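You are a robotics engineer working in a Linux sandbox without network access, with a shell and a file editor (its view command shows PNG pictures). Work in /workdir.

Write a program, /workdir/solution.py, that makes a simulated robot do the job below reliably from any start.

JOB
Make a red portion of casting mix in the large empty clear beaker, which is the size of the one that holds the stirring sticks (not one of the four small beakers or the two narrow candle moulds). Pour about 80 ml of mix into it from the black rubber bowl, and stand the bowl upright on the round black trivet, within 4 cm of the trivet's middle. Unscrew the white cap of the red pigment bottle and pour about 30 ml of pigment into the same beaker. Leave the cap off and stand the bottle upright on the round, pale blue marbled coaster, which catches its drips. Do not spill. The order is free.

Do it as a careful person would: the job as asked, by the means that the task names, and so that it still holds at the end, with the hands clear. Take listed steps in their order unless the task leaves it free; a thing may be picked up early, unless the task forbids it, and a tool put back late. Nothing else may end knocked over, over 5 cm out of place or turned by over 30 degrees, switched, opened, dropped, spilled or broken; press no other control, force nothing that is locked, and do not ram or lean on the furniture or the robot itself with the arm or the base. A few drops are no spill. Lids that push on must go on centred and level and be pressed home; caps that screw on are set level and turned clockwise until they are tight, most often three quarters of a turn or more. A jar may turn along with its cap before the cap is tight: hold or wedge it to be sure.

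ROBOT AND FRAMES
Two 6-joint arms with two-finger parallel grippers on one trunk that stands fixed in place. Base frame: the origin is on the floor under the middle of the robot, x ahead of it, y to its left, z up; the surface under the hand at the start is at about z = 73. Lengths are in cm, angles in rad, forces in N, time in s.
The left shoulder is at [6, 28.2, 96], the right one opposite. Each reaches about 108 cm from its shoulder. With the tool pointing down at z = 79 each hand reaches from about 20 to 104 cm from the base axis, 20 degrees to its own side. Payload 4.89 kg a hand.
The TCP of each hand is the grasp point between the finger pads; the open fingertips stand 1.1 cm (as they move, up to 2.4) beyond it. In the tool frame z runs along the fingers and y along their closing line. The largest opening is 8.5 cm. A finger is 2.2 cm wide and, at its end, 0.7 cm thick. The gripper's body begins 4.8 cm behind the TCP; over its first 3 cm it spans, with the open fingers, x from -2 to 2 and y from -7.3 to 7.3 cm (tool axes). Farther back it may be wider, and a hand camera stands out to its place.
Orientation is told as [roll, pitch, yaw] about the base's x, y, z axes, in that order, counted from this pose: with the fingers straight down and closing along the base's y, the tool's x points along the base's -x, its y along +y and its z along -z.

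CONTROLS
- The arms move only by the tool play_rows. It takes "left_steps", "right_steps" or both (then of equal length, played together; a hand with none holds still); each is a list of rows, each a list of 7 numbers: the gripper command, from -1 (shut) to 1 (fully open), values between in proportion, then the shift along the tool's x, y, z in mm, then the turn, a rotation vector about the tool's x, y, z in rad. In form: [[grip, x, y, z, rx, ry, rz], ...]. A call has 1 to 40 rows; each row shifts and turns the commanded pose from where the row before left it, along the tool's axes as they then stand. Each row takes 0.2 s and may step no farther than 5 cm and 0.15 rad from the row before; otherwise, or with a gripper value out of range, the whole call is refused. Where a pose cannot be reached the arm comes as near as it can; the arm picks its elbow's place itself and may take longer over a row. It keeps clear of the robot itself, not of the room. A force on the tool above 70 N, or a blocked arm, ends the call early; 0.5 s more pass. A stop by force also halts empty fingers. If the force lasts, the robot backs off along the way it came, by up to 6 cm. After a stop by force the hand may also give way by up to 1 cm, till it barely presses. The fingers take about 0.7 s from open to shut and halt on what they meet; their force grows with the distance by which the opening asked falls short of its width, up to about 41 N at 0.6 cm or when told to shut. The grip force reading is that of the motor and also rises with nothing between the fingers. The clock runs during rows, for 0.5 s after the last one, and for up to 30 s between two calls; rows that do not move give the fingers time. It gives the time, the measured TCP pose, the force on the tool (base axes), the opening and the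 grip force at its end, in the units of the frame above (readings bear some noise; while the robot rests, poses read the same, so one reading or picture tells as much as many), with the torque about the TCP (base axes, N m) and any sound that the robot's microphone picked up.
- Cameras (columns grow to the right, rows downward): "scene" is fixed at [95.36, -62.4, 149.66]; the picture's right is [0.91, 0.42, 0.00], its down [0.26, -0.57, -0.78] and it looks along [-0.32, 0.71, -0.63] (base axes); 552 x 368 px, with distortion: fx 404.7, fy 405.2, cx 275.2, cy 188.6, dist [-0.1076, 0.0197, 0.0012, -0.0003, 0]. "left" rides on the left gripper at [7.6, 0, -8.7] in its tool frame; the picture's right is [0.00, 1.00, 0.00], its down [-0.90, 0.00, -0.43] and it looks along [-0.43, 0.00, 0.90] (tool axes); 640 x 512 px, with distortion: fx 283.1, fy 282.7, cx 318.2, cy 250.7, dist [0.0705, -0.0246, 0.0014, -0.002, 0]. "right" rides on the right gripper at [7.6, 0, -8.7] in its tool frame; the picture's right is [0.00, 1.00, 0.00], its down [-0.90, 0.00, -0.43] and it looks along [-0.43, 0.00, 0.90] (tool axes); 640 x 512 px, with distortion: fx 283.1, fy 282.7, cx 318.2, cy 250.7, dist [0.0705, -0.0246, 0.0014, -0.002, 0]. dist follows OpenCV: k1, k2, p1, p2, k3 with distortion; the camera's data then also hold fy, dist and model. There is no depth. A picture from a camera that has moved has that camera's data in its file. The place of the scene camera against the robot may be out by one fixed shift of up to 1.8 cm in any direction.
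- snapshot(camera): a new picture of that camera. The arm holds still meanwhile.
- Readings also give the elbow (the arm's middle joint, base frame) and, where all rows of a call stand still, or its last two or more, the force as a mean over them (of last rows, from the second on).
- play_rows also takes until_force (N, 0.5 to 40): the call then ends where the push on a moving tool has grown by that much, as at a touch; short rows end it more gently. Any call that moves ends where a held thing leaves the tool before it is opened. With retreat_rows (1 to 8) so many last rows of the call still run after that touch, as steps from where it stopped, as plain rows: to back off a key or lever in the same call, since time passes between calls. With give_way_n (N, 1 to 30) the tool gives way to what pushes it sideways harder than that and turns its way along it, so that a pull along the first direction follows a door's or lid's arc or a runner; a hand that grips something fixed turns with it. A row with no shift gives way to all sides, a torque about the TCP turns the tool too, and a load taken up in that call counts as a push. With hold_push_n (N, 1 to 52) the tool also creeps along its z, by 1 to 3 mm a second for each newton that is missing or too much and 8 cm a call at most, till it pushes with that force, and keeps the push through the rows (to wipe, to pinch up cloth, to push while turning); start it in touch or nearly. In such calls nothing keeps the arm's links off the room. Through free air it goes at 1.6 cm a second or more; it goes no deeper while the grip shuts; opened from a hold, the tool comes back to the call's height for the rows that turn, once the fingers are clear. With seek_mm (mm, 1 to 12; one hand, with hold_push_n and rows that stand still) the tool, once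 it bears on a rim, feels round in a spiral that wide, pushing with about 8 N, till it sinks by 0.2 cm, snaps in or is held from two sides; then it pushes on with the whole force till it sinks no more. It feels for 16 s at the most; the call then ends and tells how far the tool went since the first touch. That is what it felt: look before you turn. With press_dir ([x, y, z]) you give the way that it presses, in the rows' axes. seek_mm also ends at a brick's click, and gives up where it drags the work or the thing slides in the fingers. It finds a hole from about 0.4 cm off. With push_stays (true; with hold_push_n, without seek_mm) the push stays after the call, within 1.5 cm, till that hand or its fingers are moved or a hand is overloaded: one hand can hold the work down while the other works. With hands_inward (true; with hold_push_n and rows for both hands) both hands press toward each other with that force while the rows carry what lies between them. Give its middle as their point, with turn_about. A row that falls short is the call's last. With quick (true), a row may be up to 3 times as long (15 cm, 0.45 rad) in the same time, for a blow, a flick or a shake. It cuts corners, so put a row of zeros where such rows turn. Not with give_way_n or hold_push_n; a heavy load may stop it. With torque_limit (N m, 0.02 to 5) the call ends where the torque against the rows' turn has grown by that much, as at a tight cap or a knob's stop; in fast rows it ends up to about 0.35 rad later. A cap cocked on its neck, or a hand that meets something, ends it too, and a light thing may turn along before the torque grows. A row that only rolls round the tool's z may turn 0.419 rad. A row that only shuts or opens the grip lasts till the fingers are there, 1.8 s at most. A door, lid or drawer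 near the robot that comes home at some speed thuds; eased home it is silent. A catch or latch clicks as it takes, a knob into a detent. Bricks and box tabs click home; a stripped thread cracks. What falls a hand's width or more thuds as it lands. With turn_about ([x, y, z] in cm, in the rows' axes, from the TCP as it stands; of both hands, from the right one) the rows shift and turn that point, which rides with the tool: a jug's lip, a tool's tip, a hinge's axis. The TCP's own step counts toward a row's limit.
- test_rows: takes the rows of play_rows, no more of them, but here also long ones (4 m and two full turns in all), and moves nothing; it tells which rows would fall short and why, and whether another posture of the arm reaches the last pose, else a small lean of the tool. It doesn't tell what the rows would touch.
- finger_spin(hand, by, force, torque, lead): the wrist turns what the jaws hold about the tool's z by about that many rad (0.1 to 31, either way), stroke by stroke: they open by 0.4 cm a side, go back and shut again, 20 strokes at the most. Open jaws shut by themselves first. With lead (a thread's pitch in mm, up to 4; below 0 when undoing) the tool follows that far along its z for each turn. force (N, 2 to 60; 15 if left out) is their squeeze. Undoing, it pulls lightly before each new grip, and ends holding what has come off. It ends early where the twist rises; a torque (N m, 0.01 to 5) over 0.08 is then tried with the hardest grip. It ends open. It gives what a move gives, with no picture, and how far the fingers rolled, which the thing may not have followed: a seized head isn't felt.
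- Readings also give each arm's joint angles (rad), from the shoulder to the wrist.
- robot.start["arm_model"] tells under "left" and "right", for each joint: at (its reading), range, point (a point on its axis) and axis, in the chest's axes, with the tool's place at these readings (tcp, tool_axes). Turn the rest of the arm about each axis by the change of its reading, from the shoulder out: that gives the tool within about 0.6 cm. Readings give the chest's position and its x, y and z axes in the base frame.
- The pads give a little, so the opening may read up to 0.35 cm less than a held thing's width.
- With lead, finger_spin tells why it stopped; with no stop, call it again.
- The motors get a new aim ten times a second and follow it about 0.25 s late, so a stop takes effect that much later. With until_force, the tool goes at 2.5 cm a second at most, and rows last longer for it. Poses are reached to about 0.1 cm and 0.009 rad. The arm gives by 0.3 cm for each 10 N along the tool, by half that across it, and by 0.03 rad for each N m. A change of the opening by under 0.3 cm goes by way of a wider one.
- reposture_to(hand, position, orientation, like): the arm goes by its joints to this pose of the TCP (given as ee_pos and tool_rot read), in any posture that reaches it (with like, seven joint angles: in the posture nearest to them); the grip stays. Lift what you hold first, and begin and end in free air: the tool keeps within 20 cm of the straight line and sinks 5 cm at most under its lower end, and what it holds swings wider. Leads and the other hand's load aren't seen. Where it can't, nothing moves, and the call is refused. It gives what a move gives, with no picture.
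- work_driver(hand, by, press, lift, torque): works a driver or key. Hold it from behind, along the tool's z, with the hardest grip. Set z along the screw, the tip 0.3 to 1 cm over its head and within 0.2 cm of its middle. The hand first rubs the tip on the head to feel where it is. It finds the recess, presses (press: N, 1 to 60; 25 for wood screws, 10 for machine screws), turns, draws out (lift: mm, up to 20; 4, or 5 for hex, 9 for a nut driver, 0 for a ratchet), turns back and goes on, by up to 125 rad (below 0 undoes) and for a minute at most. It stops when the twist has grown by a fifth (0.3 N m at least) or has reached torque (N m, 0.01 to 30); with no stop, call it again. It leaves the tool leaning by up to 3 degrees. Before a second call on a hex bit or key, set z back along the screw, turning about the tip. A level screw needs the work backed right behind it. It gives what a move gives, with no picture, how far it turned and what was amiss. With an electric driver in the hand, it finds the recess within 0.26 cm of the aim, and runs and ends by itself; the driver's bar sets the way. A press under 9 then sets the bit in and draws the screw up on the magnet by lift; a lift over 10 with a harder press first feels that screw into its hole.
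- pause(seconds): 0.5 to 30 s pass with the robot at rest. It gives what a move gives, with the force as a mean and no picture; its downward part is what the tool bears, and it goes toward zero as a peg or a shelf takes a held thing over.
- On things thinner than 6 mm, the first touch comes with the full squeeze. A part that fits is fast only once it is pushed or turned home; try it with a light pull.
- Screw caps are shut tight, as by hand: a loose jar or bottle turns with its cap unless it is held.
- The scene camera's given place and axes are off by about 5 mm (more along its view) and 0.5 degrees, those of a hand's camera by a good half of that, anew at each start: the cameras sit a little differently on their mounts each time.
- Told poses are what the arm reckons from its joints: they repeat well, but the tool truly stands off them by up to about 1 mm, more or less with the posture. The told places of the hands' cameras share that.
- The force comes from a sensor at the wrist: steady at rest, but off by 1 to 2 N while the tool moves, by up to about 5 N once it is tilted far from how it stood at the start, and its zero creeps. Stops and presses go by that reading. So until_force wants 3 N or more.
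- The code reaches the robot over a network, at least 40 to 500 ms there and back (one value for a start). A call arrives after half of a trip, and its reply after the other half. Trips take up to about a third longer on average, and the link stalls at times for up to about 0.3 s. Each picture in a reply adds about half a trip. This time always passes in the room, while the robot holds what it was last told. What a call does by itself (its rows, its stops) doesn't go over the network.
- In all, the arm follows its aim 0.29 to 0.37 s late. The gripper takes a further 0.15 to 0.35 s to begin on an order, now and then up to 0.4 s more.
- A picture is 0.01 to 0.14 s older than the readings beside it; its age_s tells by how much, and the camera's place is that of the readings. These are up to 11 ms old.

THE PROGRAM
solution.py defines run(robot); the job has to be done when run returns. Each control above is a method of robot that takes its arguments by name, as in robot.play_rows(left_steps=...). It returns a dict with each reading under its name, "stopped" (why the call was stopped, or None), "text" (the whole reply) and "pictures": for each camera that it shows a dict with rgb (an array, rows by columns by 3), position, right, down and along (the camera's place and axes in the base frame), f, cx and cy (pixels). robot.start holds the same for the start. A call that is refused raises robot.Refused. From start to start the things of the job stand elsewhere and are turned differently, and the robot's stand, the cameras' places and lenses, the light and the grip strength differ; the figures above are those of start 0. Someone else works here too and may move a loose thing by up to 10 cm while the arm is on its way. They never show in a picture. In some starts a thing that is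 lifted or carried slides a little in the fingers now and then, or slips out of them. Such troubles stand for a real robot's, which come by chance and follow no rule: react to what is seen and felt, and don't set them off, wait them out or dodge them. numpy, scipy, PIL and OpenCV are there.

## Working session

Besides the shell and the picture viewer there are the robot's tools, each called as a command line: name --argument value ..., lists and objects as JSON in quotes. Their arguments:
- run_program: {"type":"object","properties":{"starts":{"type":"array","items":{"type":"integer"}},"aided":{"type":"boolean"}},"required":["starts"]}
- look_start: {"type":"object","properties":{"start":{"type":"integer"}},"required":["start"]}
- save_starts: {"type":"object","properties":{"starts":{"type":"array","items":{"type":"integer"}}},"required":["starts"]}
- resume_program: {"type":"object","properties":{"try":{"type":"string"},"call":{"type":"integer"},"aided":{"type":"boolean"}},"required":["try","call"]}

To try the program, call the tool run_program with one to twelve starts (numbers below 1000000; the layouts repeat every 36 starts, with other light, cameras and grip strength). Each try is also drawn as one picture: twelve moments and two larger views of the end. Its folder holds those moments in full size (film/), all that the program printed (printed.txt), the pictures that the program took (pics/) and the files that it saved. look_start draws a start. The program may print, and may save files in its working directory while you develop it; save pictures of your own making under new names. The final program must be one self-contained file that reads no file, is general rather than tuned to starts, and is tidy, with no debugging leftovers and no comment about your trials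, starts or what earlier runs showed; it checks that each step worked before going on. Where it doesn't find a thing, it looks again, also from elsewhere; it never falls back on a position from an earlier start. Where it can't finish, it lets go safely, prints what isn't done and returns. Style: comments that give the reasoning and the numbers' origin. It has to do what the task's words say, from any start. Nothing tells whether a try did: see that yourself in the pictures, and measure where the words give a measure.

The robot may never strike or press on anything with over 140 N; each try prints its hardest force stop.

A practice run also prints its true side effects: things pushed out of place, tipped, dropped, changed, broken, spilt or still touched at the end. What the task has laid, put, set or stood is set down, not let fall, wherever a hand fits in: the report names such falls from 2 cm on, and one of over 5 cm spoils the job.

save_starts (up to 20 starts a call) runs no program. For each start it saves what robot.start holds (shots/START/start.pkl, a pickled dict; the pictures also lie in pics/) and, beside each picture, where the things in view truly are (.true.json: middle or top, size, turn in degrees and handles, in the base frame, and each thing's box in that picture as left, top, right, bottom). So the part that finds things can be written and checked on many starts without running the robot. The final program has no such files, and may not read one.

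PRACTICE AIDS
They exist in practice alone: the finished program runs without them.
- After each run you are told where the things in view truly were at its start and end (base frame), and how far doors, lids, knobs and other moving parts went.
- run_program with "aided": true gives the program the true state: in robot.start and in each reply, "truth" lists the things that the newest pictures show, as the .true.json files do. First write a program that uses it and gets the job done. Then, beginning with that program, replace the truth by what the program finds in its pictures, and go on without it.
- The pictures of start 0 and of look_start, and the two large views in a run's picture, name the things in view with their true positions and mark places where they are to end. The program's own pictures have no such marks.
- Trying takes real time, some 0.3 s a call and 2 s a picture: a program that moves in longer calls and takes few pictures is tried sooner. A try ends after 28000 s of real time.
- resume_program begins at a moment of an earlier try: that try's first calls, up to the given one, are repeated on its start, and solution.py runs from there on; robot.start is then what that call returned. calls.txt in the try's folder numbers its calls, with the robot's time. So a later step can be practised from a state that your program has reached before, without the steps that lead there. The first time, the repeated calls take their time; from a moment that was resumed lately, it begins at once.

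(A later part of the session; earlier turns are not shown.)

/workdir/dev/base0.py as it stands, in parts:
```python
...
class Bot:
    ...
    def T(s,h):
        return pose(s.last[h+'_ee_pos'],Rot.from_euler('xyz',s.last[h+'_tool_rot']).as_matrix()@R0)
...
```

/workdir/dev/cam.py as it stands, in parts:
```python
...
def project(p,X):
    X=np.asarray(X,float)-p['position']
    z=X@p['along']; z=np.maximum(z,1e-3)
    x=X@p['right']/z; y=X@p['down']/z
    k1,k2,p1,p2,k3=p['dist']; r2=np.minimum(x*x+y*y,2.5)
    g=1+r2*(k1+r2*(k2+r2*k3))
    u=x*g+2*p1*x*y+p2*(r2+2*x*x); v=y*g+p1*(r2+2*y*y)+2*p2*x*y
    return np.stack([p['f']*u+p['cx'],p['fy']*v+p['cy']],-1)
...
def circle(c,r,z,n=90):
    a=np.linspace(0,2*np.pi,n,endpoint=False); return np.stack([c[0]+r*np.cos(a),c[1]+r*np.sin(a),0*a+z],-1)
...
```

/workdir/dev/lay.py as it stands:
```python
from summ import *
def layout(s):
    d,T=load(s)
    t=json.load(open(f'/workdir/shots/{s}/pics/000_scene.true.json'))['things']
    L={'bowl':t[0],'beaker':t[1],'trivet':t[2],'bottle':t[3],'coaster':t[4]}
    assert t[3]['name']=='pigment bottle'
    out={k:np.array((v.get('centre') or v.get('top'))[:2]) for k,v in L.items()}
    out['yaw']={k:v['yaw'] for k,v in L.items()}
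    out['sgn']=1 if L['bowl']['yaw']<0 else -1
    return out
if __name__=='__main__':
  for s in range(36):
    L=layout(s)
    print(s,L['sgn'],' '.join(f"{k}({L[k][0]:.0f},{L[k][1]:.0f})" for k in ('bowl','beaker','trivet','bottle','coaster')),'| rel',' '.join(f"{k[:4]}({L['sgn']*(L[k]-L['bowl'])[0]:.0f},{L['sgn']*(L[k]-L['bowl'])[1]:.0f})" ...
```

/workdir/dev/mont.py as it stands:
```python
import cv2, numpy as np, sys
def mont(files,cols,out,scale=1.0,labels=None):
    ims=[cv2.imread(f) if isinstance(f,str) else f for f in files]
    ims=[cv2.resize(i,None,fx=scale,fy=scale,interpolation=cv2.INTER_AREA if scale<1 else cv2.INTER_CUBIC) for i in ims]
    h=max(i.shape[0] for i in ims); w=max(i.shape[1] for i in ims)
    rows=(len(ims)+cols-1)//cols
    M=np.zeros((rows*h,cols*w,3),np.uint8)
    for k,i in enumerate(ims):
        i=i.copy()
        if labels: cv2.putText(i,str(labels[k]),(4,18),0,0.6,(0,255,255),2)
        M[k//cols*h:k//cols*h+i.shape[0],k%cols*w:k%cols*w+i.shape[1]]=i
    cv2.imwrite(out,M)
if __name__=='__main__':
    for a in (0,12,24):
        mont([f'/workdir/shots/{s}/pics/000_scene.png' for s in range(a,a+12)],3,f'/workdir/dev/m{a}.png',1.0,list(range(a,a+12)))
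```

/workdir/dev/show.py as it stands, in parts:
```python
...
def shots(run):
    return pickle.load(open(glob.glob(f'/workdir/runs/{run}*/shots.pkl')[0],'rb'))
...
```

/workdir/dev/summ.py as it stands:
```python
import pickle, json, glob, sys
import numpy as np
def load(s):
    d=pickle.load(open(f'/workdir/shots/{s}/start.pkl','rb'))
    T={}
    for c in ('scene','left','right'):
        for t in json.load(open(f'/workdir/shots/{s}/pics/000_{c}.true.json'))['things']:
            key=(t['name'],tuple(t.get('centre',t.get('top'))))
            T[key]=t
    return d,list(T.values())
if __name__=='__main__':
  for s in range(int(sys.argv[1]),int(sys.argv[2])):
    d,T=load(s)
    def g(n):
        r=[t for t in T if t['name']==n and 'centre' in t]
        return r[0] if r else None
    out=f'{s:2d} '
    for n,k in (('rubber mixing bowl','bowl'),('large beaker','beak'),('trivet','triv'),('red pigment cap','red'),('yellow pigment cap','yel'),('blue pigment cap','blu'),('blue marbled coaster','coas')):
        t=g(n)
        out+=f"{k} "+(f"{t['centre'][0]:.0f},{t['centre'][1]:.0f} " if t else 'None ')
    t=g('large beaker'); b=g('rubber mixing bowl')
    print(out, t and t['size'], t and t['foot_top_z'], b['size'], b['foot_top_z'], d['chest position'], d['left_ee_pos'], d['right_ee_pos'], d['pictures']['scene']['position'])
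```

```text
truly, at the end (base frame, cm): rubber mixing bowl middle [82.2, -9.6, 80.3], turned -88.0 degrees; large beaker middle [44.2, -7.6, 77.9], turned -138.0 degrees; trivet top [51.4, -27.0, 74.4], turned -173.0 degrees; pigment bottle middle [62.7, -6.7, 78.0], turned -155.0 degrees; blue marbled coaster middle [105.4, 4.9, 73.5], turned -93.0 degrees; trivet middle [51.4, -27.0, 73.7], turned -173.0 degrees; red pigment cap middle [62.7, -6.7, 82.5], turned -155.0 degrees; blue pigment cap middle [72.5, 31.5, 82.5], turned -95.0 degrees; yellow pigment cap middle [72.0, 21.5, 82.5], turned -80.0 degrees; small beaker middle [69.9, 40.8, 76.7], turned -80.0 degrees; pigment bottle middle [72.5, 31.5, 78.0], turned -95.0 degrees; pigment bottle middle [72.0, 21.5, 78.0], turned -80.0 degrees; small beaker middle [71.1, 48.8, 76.7], turned -105.0 degrees; power button middle [71.8, -14.4, 74.8], slid to -0.0 (shut 0.0, open 0.1); timer button middle [71.5, -5.6, 74.8], slid to -0.0 (shut 0.0, open 0.1); small beaker middle [79.9, 39.8, 76.7], turned -65.0 degrees
truly, parts that move: power button slides from 0 (shut) to 1 (open) mm: -0 at the start, -0 to -0 on the way, -0 at the end; tare button slides from 0 (shut) to 1 (open) mm: -0 at the start, -0 to -0 on the way, -0 at the end; timer button slides from 0 (shut) to 1 (open) mm: -0 at the start, -0 to -0 on the way, -0 at the end; unit button slides from 0 (shut) to 1 (open) mm: -0 at the start, -0 to -0 on the way, -0 at the end
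[array([-0.  , -0.03,  0.09]), array([0.03, 0.03, 0.02])] [0.262, -0.335, 0.0, 2.086, 1.754, 1.566, -0.173] [0.267, -0.335, 0.0, 2.084, 1.754, 1.574, -0.168]
[array([ 0.  , -0.05, -0.12]), array([-0.05,  0.08,  0.04])] [-0.176, -0.187, 0.0, 1.974, 1.785, 1.574, 0.518] [-0.182, -0.187, 0.0, 1.977, 1.787, 1.564, 0.515]
[array([-0.08, -0.04,  0.08]), array([0.02, 0.  , 0.15])] [0.243, 0.349, 0.0, 1.395, 1.74, 1.576, 0.243] [0.243, 0.349, 0.0, 1.398, 1.742, 1.578, 0.241]
[array([ 0.06, -0.03, -0.02]), array([ 0.1 , -0.01, -0.05])] [-0.045, 0.661, 0.0, 0.916, 1.583, 1.569, -1.269] [-0.049, 0.665, 0.0, 0.909, 1.573, 1.566, -1.265]
[array([ 0.02, -0.02,  0.02]), array([ 0.07, -0.03,  0.04])] [0.159, 0.862, 0.0, 0.567, 1.431, 1.571, 0.595] [0.159, 0.857, 0.0, 0.578, 1.438, 1.574, 0.595]
  off left [ 0.08 -0.02 -0.22] 0.005
  off left [-0.03  0.03 -0.23] 0.007
real 40.17445755004883

start 26: the program ran to its end; ended at 26 s after 21 calls; force stops 0; side effects: none; picture: runs/007_start26/film.png
truly, at the start (base frame, cm): rubber mixing bowl middle [82.2, -4.6, 80.3], turned -88.0 degrees; large beaker middle [40.1, -2.2, 77.9], turned -171.0 degrees; trivet top [47.8, -42.6, 74.4], turned 140.0 degrees; pigment bottle middle [84.4, 22.3, 78.0], turned -130.0 degrees; blue marbled coaster middle [72.6, 13.0, 73.5], turned 152.0 degrees; blue pigment cap middle [72.5, 36.5, 82.5], turned -95.0 degrees; yellow pigment cap middle [72.0, 26.5, 82.5], turned -80.0 degrees; pigment bottle middle [72.5, 36.5, 78.0], turned -95.0 degrees; pigment bottle middle [72.0, 26.5, 78.0], turned -80.0 degrees; red pigment cap middle [84.4, 22.3, 82.5], turned -130.0 degrees; small beaker middle [69.9, 45.8, 76.7], turned -80.0 degrees; small beaker middle [79.9,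 44.8, 76.7], turned -65.0 degrees; small beaker middle [71.1, 53.8, 76.7], turned -105.0 degrees; small beaker middle [80.5, 53.3, 76.7], turned -90.0 degrees; stirring stick middle [72.8, -36.2, 80.4], turned -143.0 degrees; stirring stick middle [71.9, -37.5, 80.4], turned -111.0 degrees
truly, at the end (base frame, cm): rubber mixing bowl middle [82.2, -4.6, 80.3], turned -88.0 degrees; large beaker middle [40.1, -2.2, 77.9], turned -171.0 degrees; trivet top [47.8, -42.6, 74.4], turned 140.0 degrees; pigment bottle middle [84.4, 22.3, 78.0], turned -130.0 degrees; blue marbled coaster middle [72.6, 13.0, 73.5], turned 152.0 degrees; blue pigment cap middle [72.5, 36.5, 82.5], turned -95.0 degrees; yellow pigment cap middle [72.0, 26.5, 82.5], turned -80.0 degrees; pigment bottle middle [72.5, 36.5, 78.0], turned -95.0 degrees; pigment bottle middle [72.0, 26.5, 78.0], turned -80.0 degrees; small beaker middle [69.9, 45.8, 76.7], turned -80.0 degrees; small beaker middle [71.1, 53.8, 76.7], turned -105.0 degrees; trivet middle [47.8, -42.6, 73.7], turned 140.0 degrees; red pigment cap middle [84.4, 22.3, 82.5], turned -130.0 degrees; small beaker middle [79.9, 44.8, 76.7], turned -65.0 degrees; power button middle [71.8, -9.4, 74.8], slid to -0.0 (shut 0.0, open 0.1); timer button middle [71.5, -0.6, 74.8], slid to -0.0 (shut 0.0, open 0.1)
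truly, parts that move: power button slides from 0 (shut) to 1 (open) mm: -0 at the start, -0 to -0 on the way, -0 at the end; tare button slides from 0 (shut) to 1 (open) mm: -0 at the start, -0 to -0 on the way, -0 at the end; timer button slides from 0 (shut) to 1 (open) mm: -0 at the start, -0 to -0 on the way, -0 at the end; unit button slides from 0 (shut) to 1 (open) mm: -0 at the start, -0 to -0 on the way, -0 at the end
[array([0.06, 0.02, 0.03]), array([ 0.04, -0.01,  0.03])] [0.267, -0.333, 0.0, 2.084, 1.752, 1.574, -0.171] [0.262, -0.335, 0.0, 2.086, 1.752, 1.567, -0.173]
[array([ 0.01, -0.01,  0.08]), array([-0.09,  0.11, -0.12])] [-0.183, -0.187, 0.0, 1.979, 1.787, 1.564, 0.517] [-0.176, -0.185, 0.0, 1.972, 1.785, 1.574, 0.515]
[array([ 0.05, -0.11,  0.08]), array([0.03, 0.02, 0.07])] [0.244, 0.346, 0.0, 1.401, 1.749, 1.576, 0.241] [0.243, 0.346, 0.0, 1.401, 1.749, 1.574, 0.241]
[array([ 0.08,  0.02, -0.01]), array([ 0.05,  0.02, -0.07])] [-0.047, 0.665, 0.0, 0.913, 1.578, 1.566, -1.271] [-0.045, 0.667, 0.0, 0.906, 1.571, 1.569, -1.269]
[array([-0.08, -0.02,  0.1 ]), array([-0.11,  0.04,  0.12])] [0.159, 0.864, 0.0, 0.565, 1.431, 1.576, 0.6] [0.161, 0.873, 0.0, 0.548, 1.419, 1.578, 0.6]
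  off left [ 0.07 -0.11 -0.3 ] 0.006
real 37.35654973983765

start 29: the program ran to its end; ended at 26 s after 21 calls; force stops 0; side effects: none; picture: runs/007_start29/film.png
truly, at the start (base frame, cm): rubber mixing bowl middle [57.8, -0.4, 80.3], turned 92.0 degrees; large beaker middle [95.7, 6.4, 77.9], turned -76.0 degrees; trivet top [84.3, 24.3, 74.4], turned 149.0 degrees; pigment bottle middle [77.1, -28.2, 78.0], turned 176.0 degrees; blue marbled coaster middle [32.6, -21.6, 73.5], turned 100.0 degrees; yellow pigment cap middle [68.0, -31.5, 82.5], turned 100.0 degrees; steel measuring jug middle [51.2, 17.2, 79.9], turned 114.0 degrees; blue pigment cap middle [67.5, -41.5, 82.5], turned 85.0 degrees; red pigment cap middle [77.1, -28.2, 82.5], turned 176.0 degrees; pigment bottle middle [68.0, -31.5, 78.0], turned 100.0 degrees; ribbed scale mat middle [57.6, -0.5, 75.8], turned 92.0 degrees; pigment bottle middle [67.5, -41.5, 78.0], turned 85.0 degrees; digital scale middle [60.5, -0.3, 74.3], turned 92.0 degrees
truly, at the end (base frame, cm): rubber mixing bowl middle [57.8, -0.4, 80.3], turned 92.0 degrees; large beaker middle [95.7, 6.4, 77.9], turned -76.0 degrees; trivet top [84.3, 24.3, 74.4], turned 149.0 degrees; pigment bottle middle [77.1, -28.2, 78.0], turned 176.0 degrees; blue marbled coaster middle [32.6, -21.6, 73.5], turned 100.0 degrees; red jar lid middle [46.5, 43.0, 81.2], turned 70.0 degrees; trivet middle [84.3, 24.3, 73.7], turned 149.0 degrees; orange jar lid middle [47.5, 52.0, 81.2], turned 82.0 degrees; digital scale middle [60.5, -0.3, 74.3], turned 92.0 degrees; red pigment cap middle [77.1, -28.2, 82.5], turned 176.0 degrees; pillar candle mould middle [58.5, 46.0, 78.0], turned 90.0 degrees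; wax pellet jar middle [46.5, 43.0, 77.3], turned 70.0 degrees; yellow jar lid middle [37.0, 46.5, 81.2], turned 65.0 degrees; ribbed scale mat middle [57.6, -0.5, 75.8], turned 92.0 degrees; steel measuring jug middle [51.2, 17.2, 79.9], turned 114.0 degrees; wax pellet jar middle [47.5, 52.0, 77.3], turned 82.0 degrees
truly, parts that move: unit button slides from 0 (shut) to 1 (open) mm: -0 at the start, -0 to -0 on the way, -0 at the end; tare button slides from 0 (shut) to 1 (open) mm: -0 at the start, -0 to -0 on the way, -0 at the end; timer button slides from 0 (shut) to 1 (open) mm: -0 at the start, -0 to -0 on the way, -0 at the end
[array([ 0.04, -0.02,  0.01]), array([0.07, 0.02, 0.01])] [0.264, -0.332, 0.0, 2.082, 1.749, 1.569, -0.173] [0.265, -0.333, 0.0, 2.082, 1.749, 1.573, -0.175]
[array([-0.03,  0.02, -0.02]), array([-0.05,  0.  ,  0.02])] [-0.18, -0.187, 0.0, 1.976, 1.785, 1.571, 0.518] [-0.182, -0.19, 0.0, 1.981, 1.791, 1.567, 0.522]
[array([-0.02, -0.04,  0.03]), array([0.08, 0.05, 0.03])] [0.244, 0.344, 0.0, 1.403, 1.752, 1.578, 0.241] [0.241, 0.344, 0.0, 1.401, 1.745, 1.569, 0.239]
[array([ 0.05, -0.02,  0.04]), array([-0.01, -0.02, -0.02])] [-0.049, 0.667, 0.0, 0.909, 1.571, 1.562, -1.265] [-0.045, 0.668, 0.0, 0.906, 1.573, 1.571, -1.271]
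[array([ 0.11, -0.  ,  0.08]), array([-0.05,  0.03, -0.05])] [0.162, 0.862, 0.0, 0.569, 1.431, 1.58, 0.599] [0.161, 0.867, 0.0, 0.557, 1.424, 1.576, 0.6]
  off left [-0.21  0.18  0.11] 0.01
  off right [-0.07  0.04 -0.2 ] 0.002
real 33.11223554611206

start 30: the program ran to its end; ended at 25 s after 21 calls; force stops 0; side effects: none; picture: runs/007_start30/film.png
truly, at the start (base frame, cm): rubber mixing bowl middle [92.2, -4.6, 80.3], turned -88.0 degrees; large beaker middle [68.5, -11.5, 77.9], turned -68.0 degrees; trivet top [65.3, -37.0, 74.4], turned -97.0 degrees; pigment bottle middle [76.7, 13.4, 78.0], turned 162.0 degrees; blue marbled coaster middle [92.1, 26.7, 73.5], turned -172.0 degrees; stirring stick middle [81.9, -37.5, 80.4], turned -111.0 degrees; stirring stick middle [81.8, -38.9, 80.4], turned -81.0 degrees; stirring stick middle [82.8, -36.2, 80.4], turned -143.0 degrees; stirring stick middle [82.4, -40.3, 80.4], turned -50.0 degrees; stirring stick middle [84.1, -35.7, 80.4], turned -174.0 degrees; stirring stick middle [83.5, -41.1, 80.4], turned -21.0 degrees; stirring stick middle [85.5, -36.0, 80.4], turned 158.0 degrees; stirring stick middle [84.9, -41.2, 80.4], turned 8.0 degrees; stirring stick middle [86.7, -36.8, 80.4], turned 128.0 degrees; stirring stick middle [86.2, -40.7, 80.4], turned 38.0 degrees; stirring stick middle [87.2, -38.1, 80.4], turned 99.0 degrees
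truly, at the end (base frame, cm): rubber mixing bowl middle [92.2, -4.6, 80.3], turned -88.0 degrees; large beaker middle [68.5, -11.5, 77.9], turned -68.0 degrees; trivet top [65.3, -37.0, 74.4], turned -97.0 degrees; pigment bottle middle [76.7, 13.4, 78.0], turned 162.0 degrees; blue marbled coaster middle [92.1, 26.7, 73.5], turned -172.0 degrees; trivet middle [65.3, -37.0, 73.7], turned -97.0 degrees; power button middle [81.8, -9.4, 74.8], slid to -0.0 (shut 0.0, open 0.1); tare button middle [83.4, -9.7, 75.1], slid to -0.0 (shut 0.0, open 0.1); timer button middle [81.5, -0.6, 74.8], slid to -0.0 (shut 0.0, open 0.1); stirring stick middle [82.8, -36.2, 80.4], turned -143.0 degrees; stirring stick middle [81.9, -37.5, 80.4], turned -111.0 degrees; unit button middle [83.1, -0.2, 75.1], slid to -0.0 (shut 0.0, open 0.1); stirring stick middle [84.1, -35.7, 80.4], turned -174.0 degrees; stirring stick middle [81.8, -38.9, 80.4], turned -81.0 degrees; stirring stick middle [85.5, -36.0, 80.4], turned 158.0 degrees; stirring stick middle [82.4, -40.3, 80.4], turned -50.0 degrees
truly, parts that move: power button slides from 0 (shut) to 1 (open) mm: -0 at the start, -0 to -0 on the way, -0 at the end; tare button slides from 0 (shut) to 1 (open) mm: -0 at the start, -0 to -0 on the way, -0 at the end; timer button slides from 0 (shut) to 1 (open) mm: -0 at the start, -0 to -0 on the way, -0 at the end; unit button slides from 0 (shut) to 1 (open) mm: -0 at the start, -0 to -0 on the way, -0 at the end
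[array([ 0.01, -0.04, -0.05]), array([-0.02,  0.  , -0.04])] [0.269, -0.333, 0.0, 2.08, 1.749, 1.576, -0.164] [0.267, -0.332, 0.0, 2.08, 1.749, 1.574, -0.166]
[array([-0.05, -0.02,  0.1 ]), array([0.01, 0.02, 0.08])] [-0.183, -0.185, 0.0, 1.977, 1.787, 1.564, 0.515] [-0.183, -0.19, 0.0, 1.983, 1.794, 1.564, 0.515]
[array([ 0.03, -0.12,  0.09]), array([-0.01,  0.11,  0.2 ])] [0.244, 0.347, 0.0, 1.398, 1.745, 1.576, 0.241] [0.244, 0.349, 0.0, 1.398, 1.744, 1.576, 0.243]
[array([ 0.02,  0.05, -0.03]), array([ 0.03, -0.  , -0.07])] [-0.047, 0.668, 0.0, 0.906, 1.573, 1.567, -1.271] [-0.047, 0.665, 0.0, 0.911, 1.574, 1.567, -1.269]
[array([ 0.07, -0.04,  0.1 ]), array([-0.01,  0.04,  0.07])] [0.162, 0.862, 0.0, 0.571, 1.435, 1.58, 0.6] [0.161, 0.866, 0.0, 0.564, 1.428, 1.576, 0.602]
  off left [ 0.03  0.04 -0.15] 0.008
  off left [-0.12  0.19 -0.02] 0.011
real 29.50943398475647

start 31: the program ran to its end; ended at 30 s after 21 calls; force stops 0; side effects: none; picture: runs/007_start31/film.png
truly, at the start (base frame, cm): rubber mixing bowl middle [67.2, -4.6, 80.3], turned -88.0 degrees; large beaker middle [31.2, 14.0, 77.9], turned -133.0 degrees; trivet top [39.3, -16.3, 74.4], turned -45.0 degrees; pigment bottle middle [67.6, 8.2, 78.0], turned 102.0 degrees; blue marbled coaster middle [94.6, 9.5, 73.5], turned -161.0 degrees; yellow pigment cap middle [57.0, 26.5, 82.5], turned -80.0 degrees; stirring stick middle [57.8, -36.2, 80.4], turned -143.0 degrees; stirring stick middle [59.1, -35.7, 80.4], turned -174.0 degrees; stirring stick middle [56.9, -37.5, 80.4], turned -111.0 degrees; stirring stick middle [60.5, -36.0, 80.4], turned 158.0 degrees; blue pigment cap middle [57.5, 36.5, 82.5], turned -95.0 degrees; stirring stick middle [56.8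, -38.9, 80.4], turned -81.0 degrees; stirring stick middle [61.7, -36.8, 80.4], turned 128.0 degrees; stirring stick middle [57.4, -40.3, 80.4], turned -50.0 degrees; stirring stick middle [62.2, -38.1, 80.4], turned 99.0 degrees; stirring stick middle [58.5, -41.1, 80.4], turned -21.0 degrees
truly, at the end (base frame, cm): rubber mixing bowl middle [67.2, -4.6, 80.3], turned -88.0 degrees; large beaker middle [31.2, 14.0, 77.9], turned -133.0 degrees; trivet top [39.3, -16.3, 74.4], turned -45.0 degrees; pigment bottle middle [67.6, 8.2, 78.0], turned 102.0 degrees; blue marbled coaster middle [94.6, 9.5, 73.5], turned -161.0 degrees; blue pigment cap middle [57.5, 36.5, 82.5], turned -95.0 degrees; yellow pigment cap middle [57.0, 26.5, 82.5], turned -80.0 degrees; pigment bottle middle [57.5, 36.5, 78.0], turned -95.0 degrees; trivet middle [39.3, -16.3, 73.7], turned -45.0 degrees; pigment bottle middle [57.0, 26.5, 78.0], turned -80.0 degrees; small beaker middle [55.0, 45.8, 76.7], turned -80.0 degrees; small beaker middle [64.9, 44.8, 76.7], turned -65.0 degrees; timer button middle [56.5, -0.6, 74.8], slid to -0.0 (shut 0.0, open 0.1); unit button middle [58.1, -0.2, 75.1], slid to -0.0 (shut 0.0, open 0.1); small beaker middle [56.1, 53.8, 76.7], turned -105.0 degrees; small beaker middle [65.5, 53.3, 76.7], turned -90.0 degrees
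truly, parts that move: power button slides from 0 (shut) to 1 (open) mm: -0 at the start, -0 to -0 on the way, -0 at the end; tare button slides from 0 (shut) to 1 (open) mm: -0 at the start, -0 to -0 on the way, -0 at the end; pail handle turns from 122 (shut) to 0 (open) degrees: 122 at the start, 122 to 122 on the way, 122 at the end; timer button slides from 0 (shut) to 1 (open) mm: -0 at the start, -0 to -0 on the way, -0 at the end; unit button slides from 0 (shut) to 1 (open) mm: -0 at the start, -0 to -0 on the way, -0 at the end
[array([-0.03,  0.06,  0.07]), array([ 0.05,  0.01, -0.03])] [0.264, -0.332, 0.0, 2.082, 1.751, 1.573, -0.173] [0.264, -0.337, 0.0, 2.084, 1.752, 1.569, -0.175]
[array([0.01, 0.08, 0.01]), array([-0.07, -0.03, -0.03])] [-0.183, -0.194, 0.0, 1.984, 1.794, 1.567, 0.518] [-0.178, -0.188, 0.0, 1.977, 1.789, 1.574, 0.522]
[array([ 0.1 , -0.14, -0.01]), array([0.08, 0.19, 0.01])] [0.244, 0.351, 0.0, 1.389, 1.73, 1.574, 0.246] [0.244, 0.347, 0.0, 1.396, 1.742, 1.574, 0.239]
[array([-0.02,  0.12,  0.  ]), array([ 0.09, -0.03,  0.09])] [-0.049, 0.667, 0.0, 0.908, 1.578, 1.56, -1.278] [-0.047, 0.668, 0.0, 0.906, 1.571, 1.567, -1.267]
[array([-0.06, -0.08,  0.06]), array([ 0.01,  0.  , -0.07])] [0.161, 0.864, 0.0, 0.565, 1.435, 1.578, 0.604] [0.161, 0.859, 0.0, 0.572, 1.438, 1.576, 0.595]
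  off left [ 0.11  0.13 -0.09] 0.009
  off left [-0.07  0.15  0.02] 0.01
  off right [-0.16  0.06 -0.12] 0.01
real 41.08378338813782

start 33: the program ran to its end; ended at 27 s after 21 calls; force stops 0; side effects: none; picture: runs/007_start33/film.png
truly, at the start (base frame, cm): rubber mixing bowl middle [67.2, 5.4, 80.3], turned -88.0 degrees; large beaker middle [28.5, 29.9, 77.9], turned -58.0 degrees; trivet top [32.4, -30.7, 74.4], turned -123.0 degrees; pigment bottle middle [57.8, 18.7, 78.0], turned -39.0 degrees; blue marbled coaster middle [89.3, 11.3, 73.5], turned 81.0 degrees; yellow pigment cap middle [57.0, 36.5, 82.5], turned -80.0 degrees; stirring stick middle [59.1, -25.7, 80.4], turned -174.0 degrees; stirring stick middle [57.8, -26.2, 80.4], turned -143.0 degrees; stirring stick middle [60.5, -26.0, 80.4], turned 158.0 degrees; stirring stick middle [56.9, -27.5, 80.4], turned -111.0 degrees; stirring stick middle [61.7, -26.8, 80.4], turned 128.0 degrees; blue pigment cap middle [57.5, 46.5, 82.5], turned -95.0 degrees; tare button middle [58.4, 0.3, 75.1], slid to -0.0 (shut 0.0, open 0.1); steel measuring jug middle [73.8, -12.3, 79.9], turned -66.0 degrees; power button middle [56.8, 0.6, 74.8], slid to -0.0 (shut 0.0, open 0.1); stirring stick middle [56.8, -28.9, 80.4], turned -81.0 degrees
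truly, at the end (base frame, cm): rubber mixing bowl middle [67.2, 5.4, 80.3], turned -88.0 degrees; large beaker middle [28.5, 29.9, 77.9], turned -58.0 degrees; trivet top [32.4, -30.7, 74.4], turned -123.0 degrees; pigment bottle middle [57.8, 18.7, 78.0], turned -39.0 degrees; blue marbled coaster middle [89.3, 11.3, 73.5], turned 81.0 degrees; yellow pigment cap middle [57.0, 36.5, 82.5], turned -80.0 degrees; blue pigment cap middle [57.5, 46.5, 82.5], turned -95.0 degrees; red pigment cap middle [57.8, 18.7, 82.5], turned -39.0 degrees; pigment bottle middle [57.0, 36.5, 78.0], turned -80.0 degrees; pigment bottle middle [57.5, 46.5, 78.0], turned -95.0 degrees; timer button middle [56.5, 9.4, 74.8], slid to -0.0 (shut 0.0, open 0.1); small beaker middle [55.0, 55.8, 76.7], turned -80.0 degrees; small beaker middle [64.9, 54.8, 76.7], turned -65.0 degrees; unit button middle [58.1, 9.8, 75.1], slid to -0.0 (shut 0.0, open 0.1); power button middle [56.8, 0.6, 74.8], slid to -0.0 (shut 0.0, open 0.1); tare button middle [58.4, 0.3, 75.1], slid to -0.0 (shut 0.0, open 0.1)
truly, parts that move: tare button slides from 0 (shut) to 1 (open) mm: -0 at the start, -0 to -0 on the way, -0 at the end; power button slides from 0 (shut) to 1 (open) mm: -0 at the start, -0 to -0 on the way, -0 at the end; timer button slides from 0 (shut) to 1 (open) mm: -0 at the start, -0 to -0 on the way, -0 at the end; unit button slides from 0 (shut) to 1 (open) mm: -0 at the start, -0 to -0 on the way, -0 at the end
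[array([-0.04,  0.06,  0.03]), array([ 0.02, -0.01,  0.01])] [0.26, -0.333, 0.0, 2.084, 1.754, 1.569, -0.178] [0.265, -0.332, 0.0, 2.08, 1.747, 1.574, -0.171]
[array([ 0.06,  0.09, -0.03]), array([ 0.01, -0.01, -0.01])] [-0.18, -0.19, 0.0, 1.979, 1.784, 1.571, 0.517] [-0.18, -0.19, 0.0, 1.979, 1.789, 1.571, 0.52]
[array([-0.1 ,  0.01,  0.1 ]), array([-0.07, -0.02, -0.07])] [0.241, 0.347, 0.0, 1.4, 1.749, 1.574, 0.244] [0.239, 0.344, 0.0, 1.401, 1.749, 1.569, 0.241]
[array([ 0.08, -0.02, -0.08]), array([ 0.01, -0.  , -0.06])] [-0.045, 0.665, 0.0, 0.909, 1.574, 1.571, -1.267] [-0.044, 0.667, 0.0, 0.908, 1.574, 1.574, -1.265]
[array([ 0.05, -0.03,  0.1 ]), array([ 0.11,  0.02, -0.08])] [0.161, 0.862, 0.0, 0.569, 1.433, 1.576, 0.593] [0.159, 0.862, 0.0, 0.564, 1.424, 1.569, 0.592]
  off left [-7.06  3.45 -0.83] 0.118
clock: 20.9
left_ee_pos: [26.94, 34.66, 96.03]
left_tool_rot: [-0.012, -0.251, -0.391]
left_wrist_force: [0.0, -0.8, 0.0]
left_wrist_torque: [0.12, -0.04, 0.04]
left_grip_width: 8.53
left_finger_force: 0.2
left_joint angles: [-0.681, -1.194, 0.0, 2.592, 1.51, 1.344, -1.059]
left_elbow: [-24.31, 16.61, 111.7]
left hand out of reach, approached as far as the arm can: row 8 (row 8: the arm would meet the robot's body; short by 3.6 cm and 0.052 rad)
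right_ee_pos: [55.12, -35.02, 107.77]
right_tool_rot: [0.002, -0.002, 0.002]
right_wrist_force: [0.0, -0.3, 0.3]
right_wrist_torque: [0.06, 0.0, 0.01]
right_grip_width: 8.53
right_finger_force: 0.1
right_joint angles: [-0.133, -0.023, 0.0, 1.759, 1.738, 1.567, -0.134]
right_elbow: [5.19, -41.2, 138.5]
left joints allow a turn about the tool's z of: [0.0, 0.0]
chest position: [0.02, 0.01, 96.02]
chest axes: [[1.0, 0.0, -0.0001], [0.0, 1.0, 0.0], [0.0001, 0.0, 1.0]]
real 38.364232540130615
```

```bash
ls /workdir/runs; tail -qn1 /workdir/runs/*/printed.txt | tail -12
```

```text
003_start0
004_start0
005_start0
006_start0
007_start1
007_start10
007_start15
007_start2
007_start20
007_start22
007_start26
007_start29
007_start30
007_start31
007_start33
007_start8
real 33.11482763290405
real 37.8480007648468
real 43.49052572250366
real 38.20779323577881
real 42.36500000953674
real 40.17445755004883
real 37.35654973983765
real 33.11223554611206
real 29.50943398475647
real 41.08378338813782
real 38.364232540130615
real 34.817370891571045
```

```bash
cd /workdir/dev; cat > data.py <<'E'
import pickle,glob,numpy as np,json
from lay import layout
from summ import load
SURV=[1,2,8,10,15,20,22,26,29,30,31,33]
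def survey(s):
    return pickle.load(open(f'/workdir/runs/007_start{s}/shots.pkl','rb'))
def truth(s):
    L=layout(s%36); a=np.radians(L['yaw']['beaker']); L['beaker']=L['beaker']-0.45*np.array([np.cos(a),np.sin(a)]); return L
E
cat > t4.py <<'E'
from cam import *; from show import *; from data import *
S=survey(20)
mont([p['rgb'][...,::-1].copy() for p in S],4,'m.png',0.75,range(12))
E
python3 t4.py
```

```text
(no output)
```

View /workdir/dev/m.png

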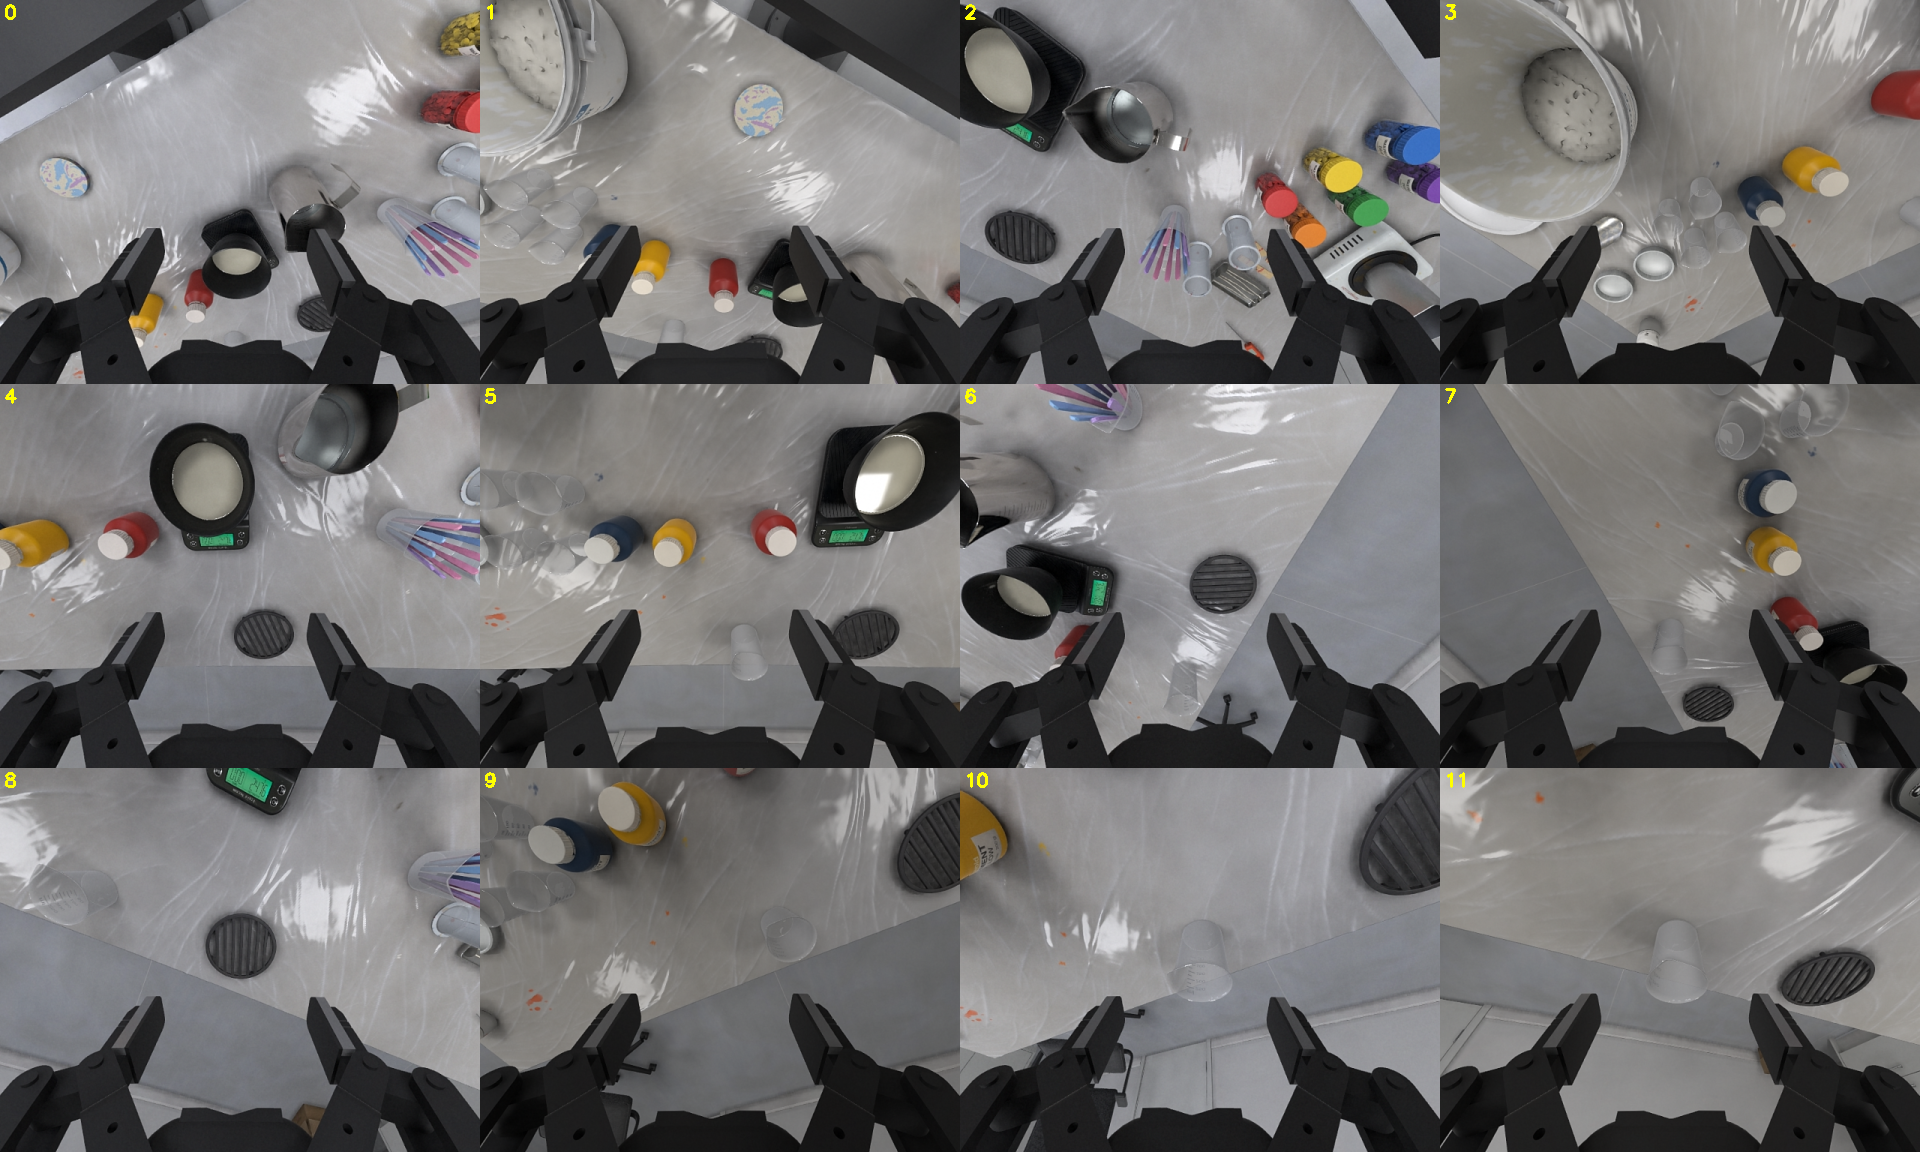

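```bash
cd /workdir/dev; cat > v1.py <<'E'
import numpy as np, cv2, time
from cam import project
from data import *
from mont import mont
def feat(p):
    im=cv2.GaussianBlur(p['rgb'].astype(np.float32),(0,0),0.8)
    return np.log(im+20)
MASK=np.ones((512,640),np.uint8)
cv2.fillPoly(MASK,[np.array([(0,385),(120,350),(185,280),(235,280),(240,345),(190,420),(210,470),(245,435),(400,435),(435,470),(455,420),(400,345),(405,280),(460,280),(525,350),(640,385),(640,512),(0,512)])],0)
MASK[:3]=0;MASK[:,:3]=0;MASK[:,-3:]=0
def ringmap(views,r,z,xs,ys,noise=0.02,tol=0):
    st=xs[1]-xs[0]; G=np.stack([*np.meshgrid(xs,ys,indexing='ij'),np.full((len(xs),len(ys)),z)],-1)
    n=int(r/st)+3; d=np.arange(-n,n+1)*st; D=d[:,None]+1j*d[None,:]
    w=np.exp(-.5*((abs(D)-r)/(0.6*st))**2); w/=w.sum(); K=w*np.exp(2j*np.angle(D))
    E=0;N=0
    for p in views:
        uv=project(p,G).astype(np.float32)
        f=cv2.remap(p['F'],uv,None,cv2.INTER_LINEAR); ok=cv2.remap(MASK,uv,None,cv2.INTER_NEAREST)
        gx=cv2.Sobel(f,cv2.CV_32F,0,1)/8/st; gy=cv2.Sobel(f,cv2.CV_32F,1,0)/8/st
        g=gx+1j*gy
        e=(g*g).mean(-1)/((abs(g)**2).mean(-1)+noise**2)*ok
        E=E+e;N=N+ok.astype(np.float32)
    S=cv2.filter2D(E.real.astype(np.float32),-1,K.real)+cv2.filter2D(E.imag.astype(np.float32),-1,K.imag)
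    return S,cv2.filter2D(N,-1,w)
def peaks(M,xs,ys,k=4,sep=4):
    M=M.copy();out=[]
    for _ in range(k):
        i,j=np.unravel_index(M.argmax(),M.shape); out.append((round(float(xs[i]),1),round(float(ys[j]),1),round(float(M[i,j]),2)))
        cv2.circle(M,(int(j),int(i)),int(sep/(xs[1]-xs[0])),-9,-1)
    return out
if __name__=='__main__':
  xs=np.arange(15,115,.2); ys=np.arange(-60,60,.2)
  for s in SURV:
    V=survey(s)[:10]; T=truth(s); t=time.time()
    for p in V: p['F']=feat(p)
    a,n=ringmap(V,3.7,82.7,xs,ys); b,m=ringmap(V,3.05,73.1,xs,ys)
    print(s,T['beaker'].round(1),peaks((a+b)/(n+m+2),xs,ys),round(time.time()-t,1))
E
python3 v1.py
```

```text
1 [55.9  6.5] [(79.6, -54.8, 0.34), (74.4, 10.8, 0.33), (55.8, 5.4, 0.33), (103.4, -53.6, 0.25)] 1.4
2 [28.7  3.2] [(66.2, -51.2, 0.34), (29.0, 2.2, 0.32), (78.0, -48.4, 0.32), (48.4, -8.4, 0.29)] 1.5
8 [63.7  7.3] [(63.8, 6.0, 0.38), (75.0, -50.0, 0.33), (76.0, 35.4, 0.3), (87.0, -51.6, 0.26)] 1.4
10 [58.  24.5] [(58.4, 24.0, 0.4), (69.6, -49.8, 0.31), (92.6, -55.8, 0.3), (72.6, 36.2, 0.28)] 1.5
15 [ 91.2 -12.7] [(58.4, 55.8, 0.33), (46.8, 53.0, 0.31), (90.8, -13.6, 0.3), (63.8, -6.6, 0.28)] 1.4
20 [92.1 -8.2] [(92.8, -7.8, 0.33), (47.0, 52.8, 0.33), (58.8, 56.8, 0.28), (37.8, 57.4, 0.26)] 1.2
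22 [44.5 -7.3] [(70.2, -54.6, 0.35), (62.4, -6.4, 0.32), (93.2, -53.4, 0.31), (43.8, -7.8, 0.31)] 1.3
26 [40.5 -2.1] [(70.4, -49.8, 0.34), (108.2, -53.4, 0.29), (84.2, 22.4, 0.28), (40.2, -2.4, 0.28)] 1.3
29 [95.6  6.8] [(95.6, 6.0, 0.35), (58.2, 47.0, 0.29), (69.0, -30.4, 0.28), (77.2, -29.4, 0.27)] 1.4
30 [ 68.3 -11.1] [(69.0, -11.8, 0.35), (76.6, 13.2, 0.34), (80.4, -49.6, 0.31), (110.8, -50.6, 0.29)] 1.7
31 [31.5 14.3] [(30.8, 13.8, 0.36), (78.6, -48.8, 0.34), (66.8, -52.0, 0.34), (88.2, -52.2, 0.31)] 1.4
33 [28.3 30.3] [(29.2, 29.4, 0.37), (78.8, -37.8, 0.33), (55.0, -39.8, 0.31), (66.2, -41.2, 0.3)] 1.3
```

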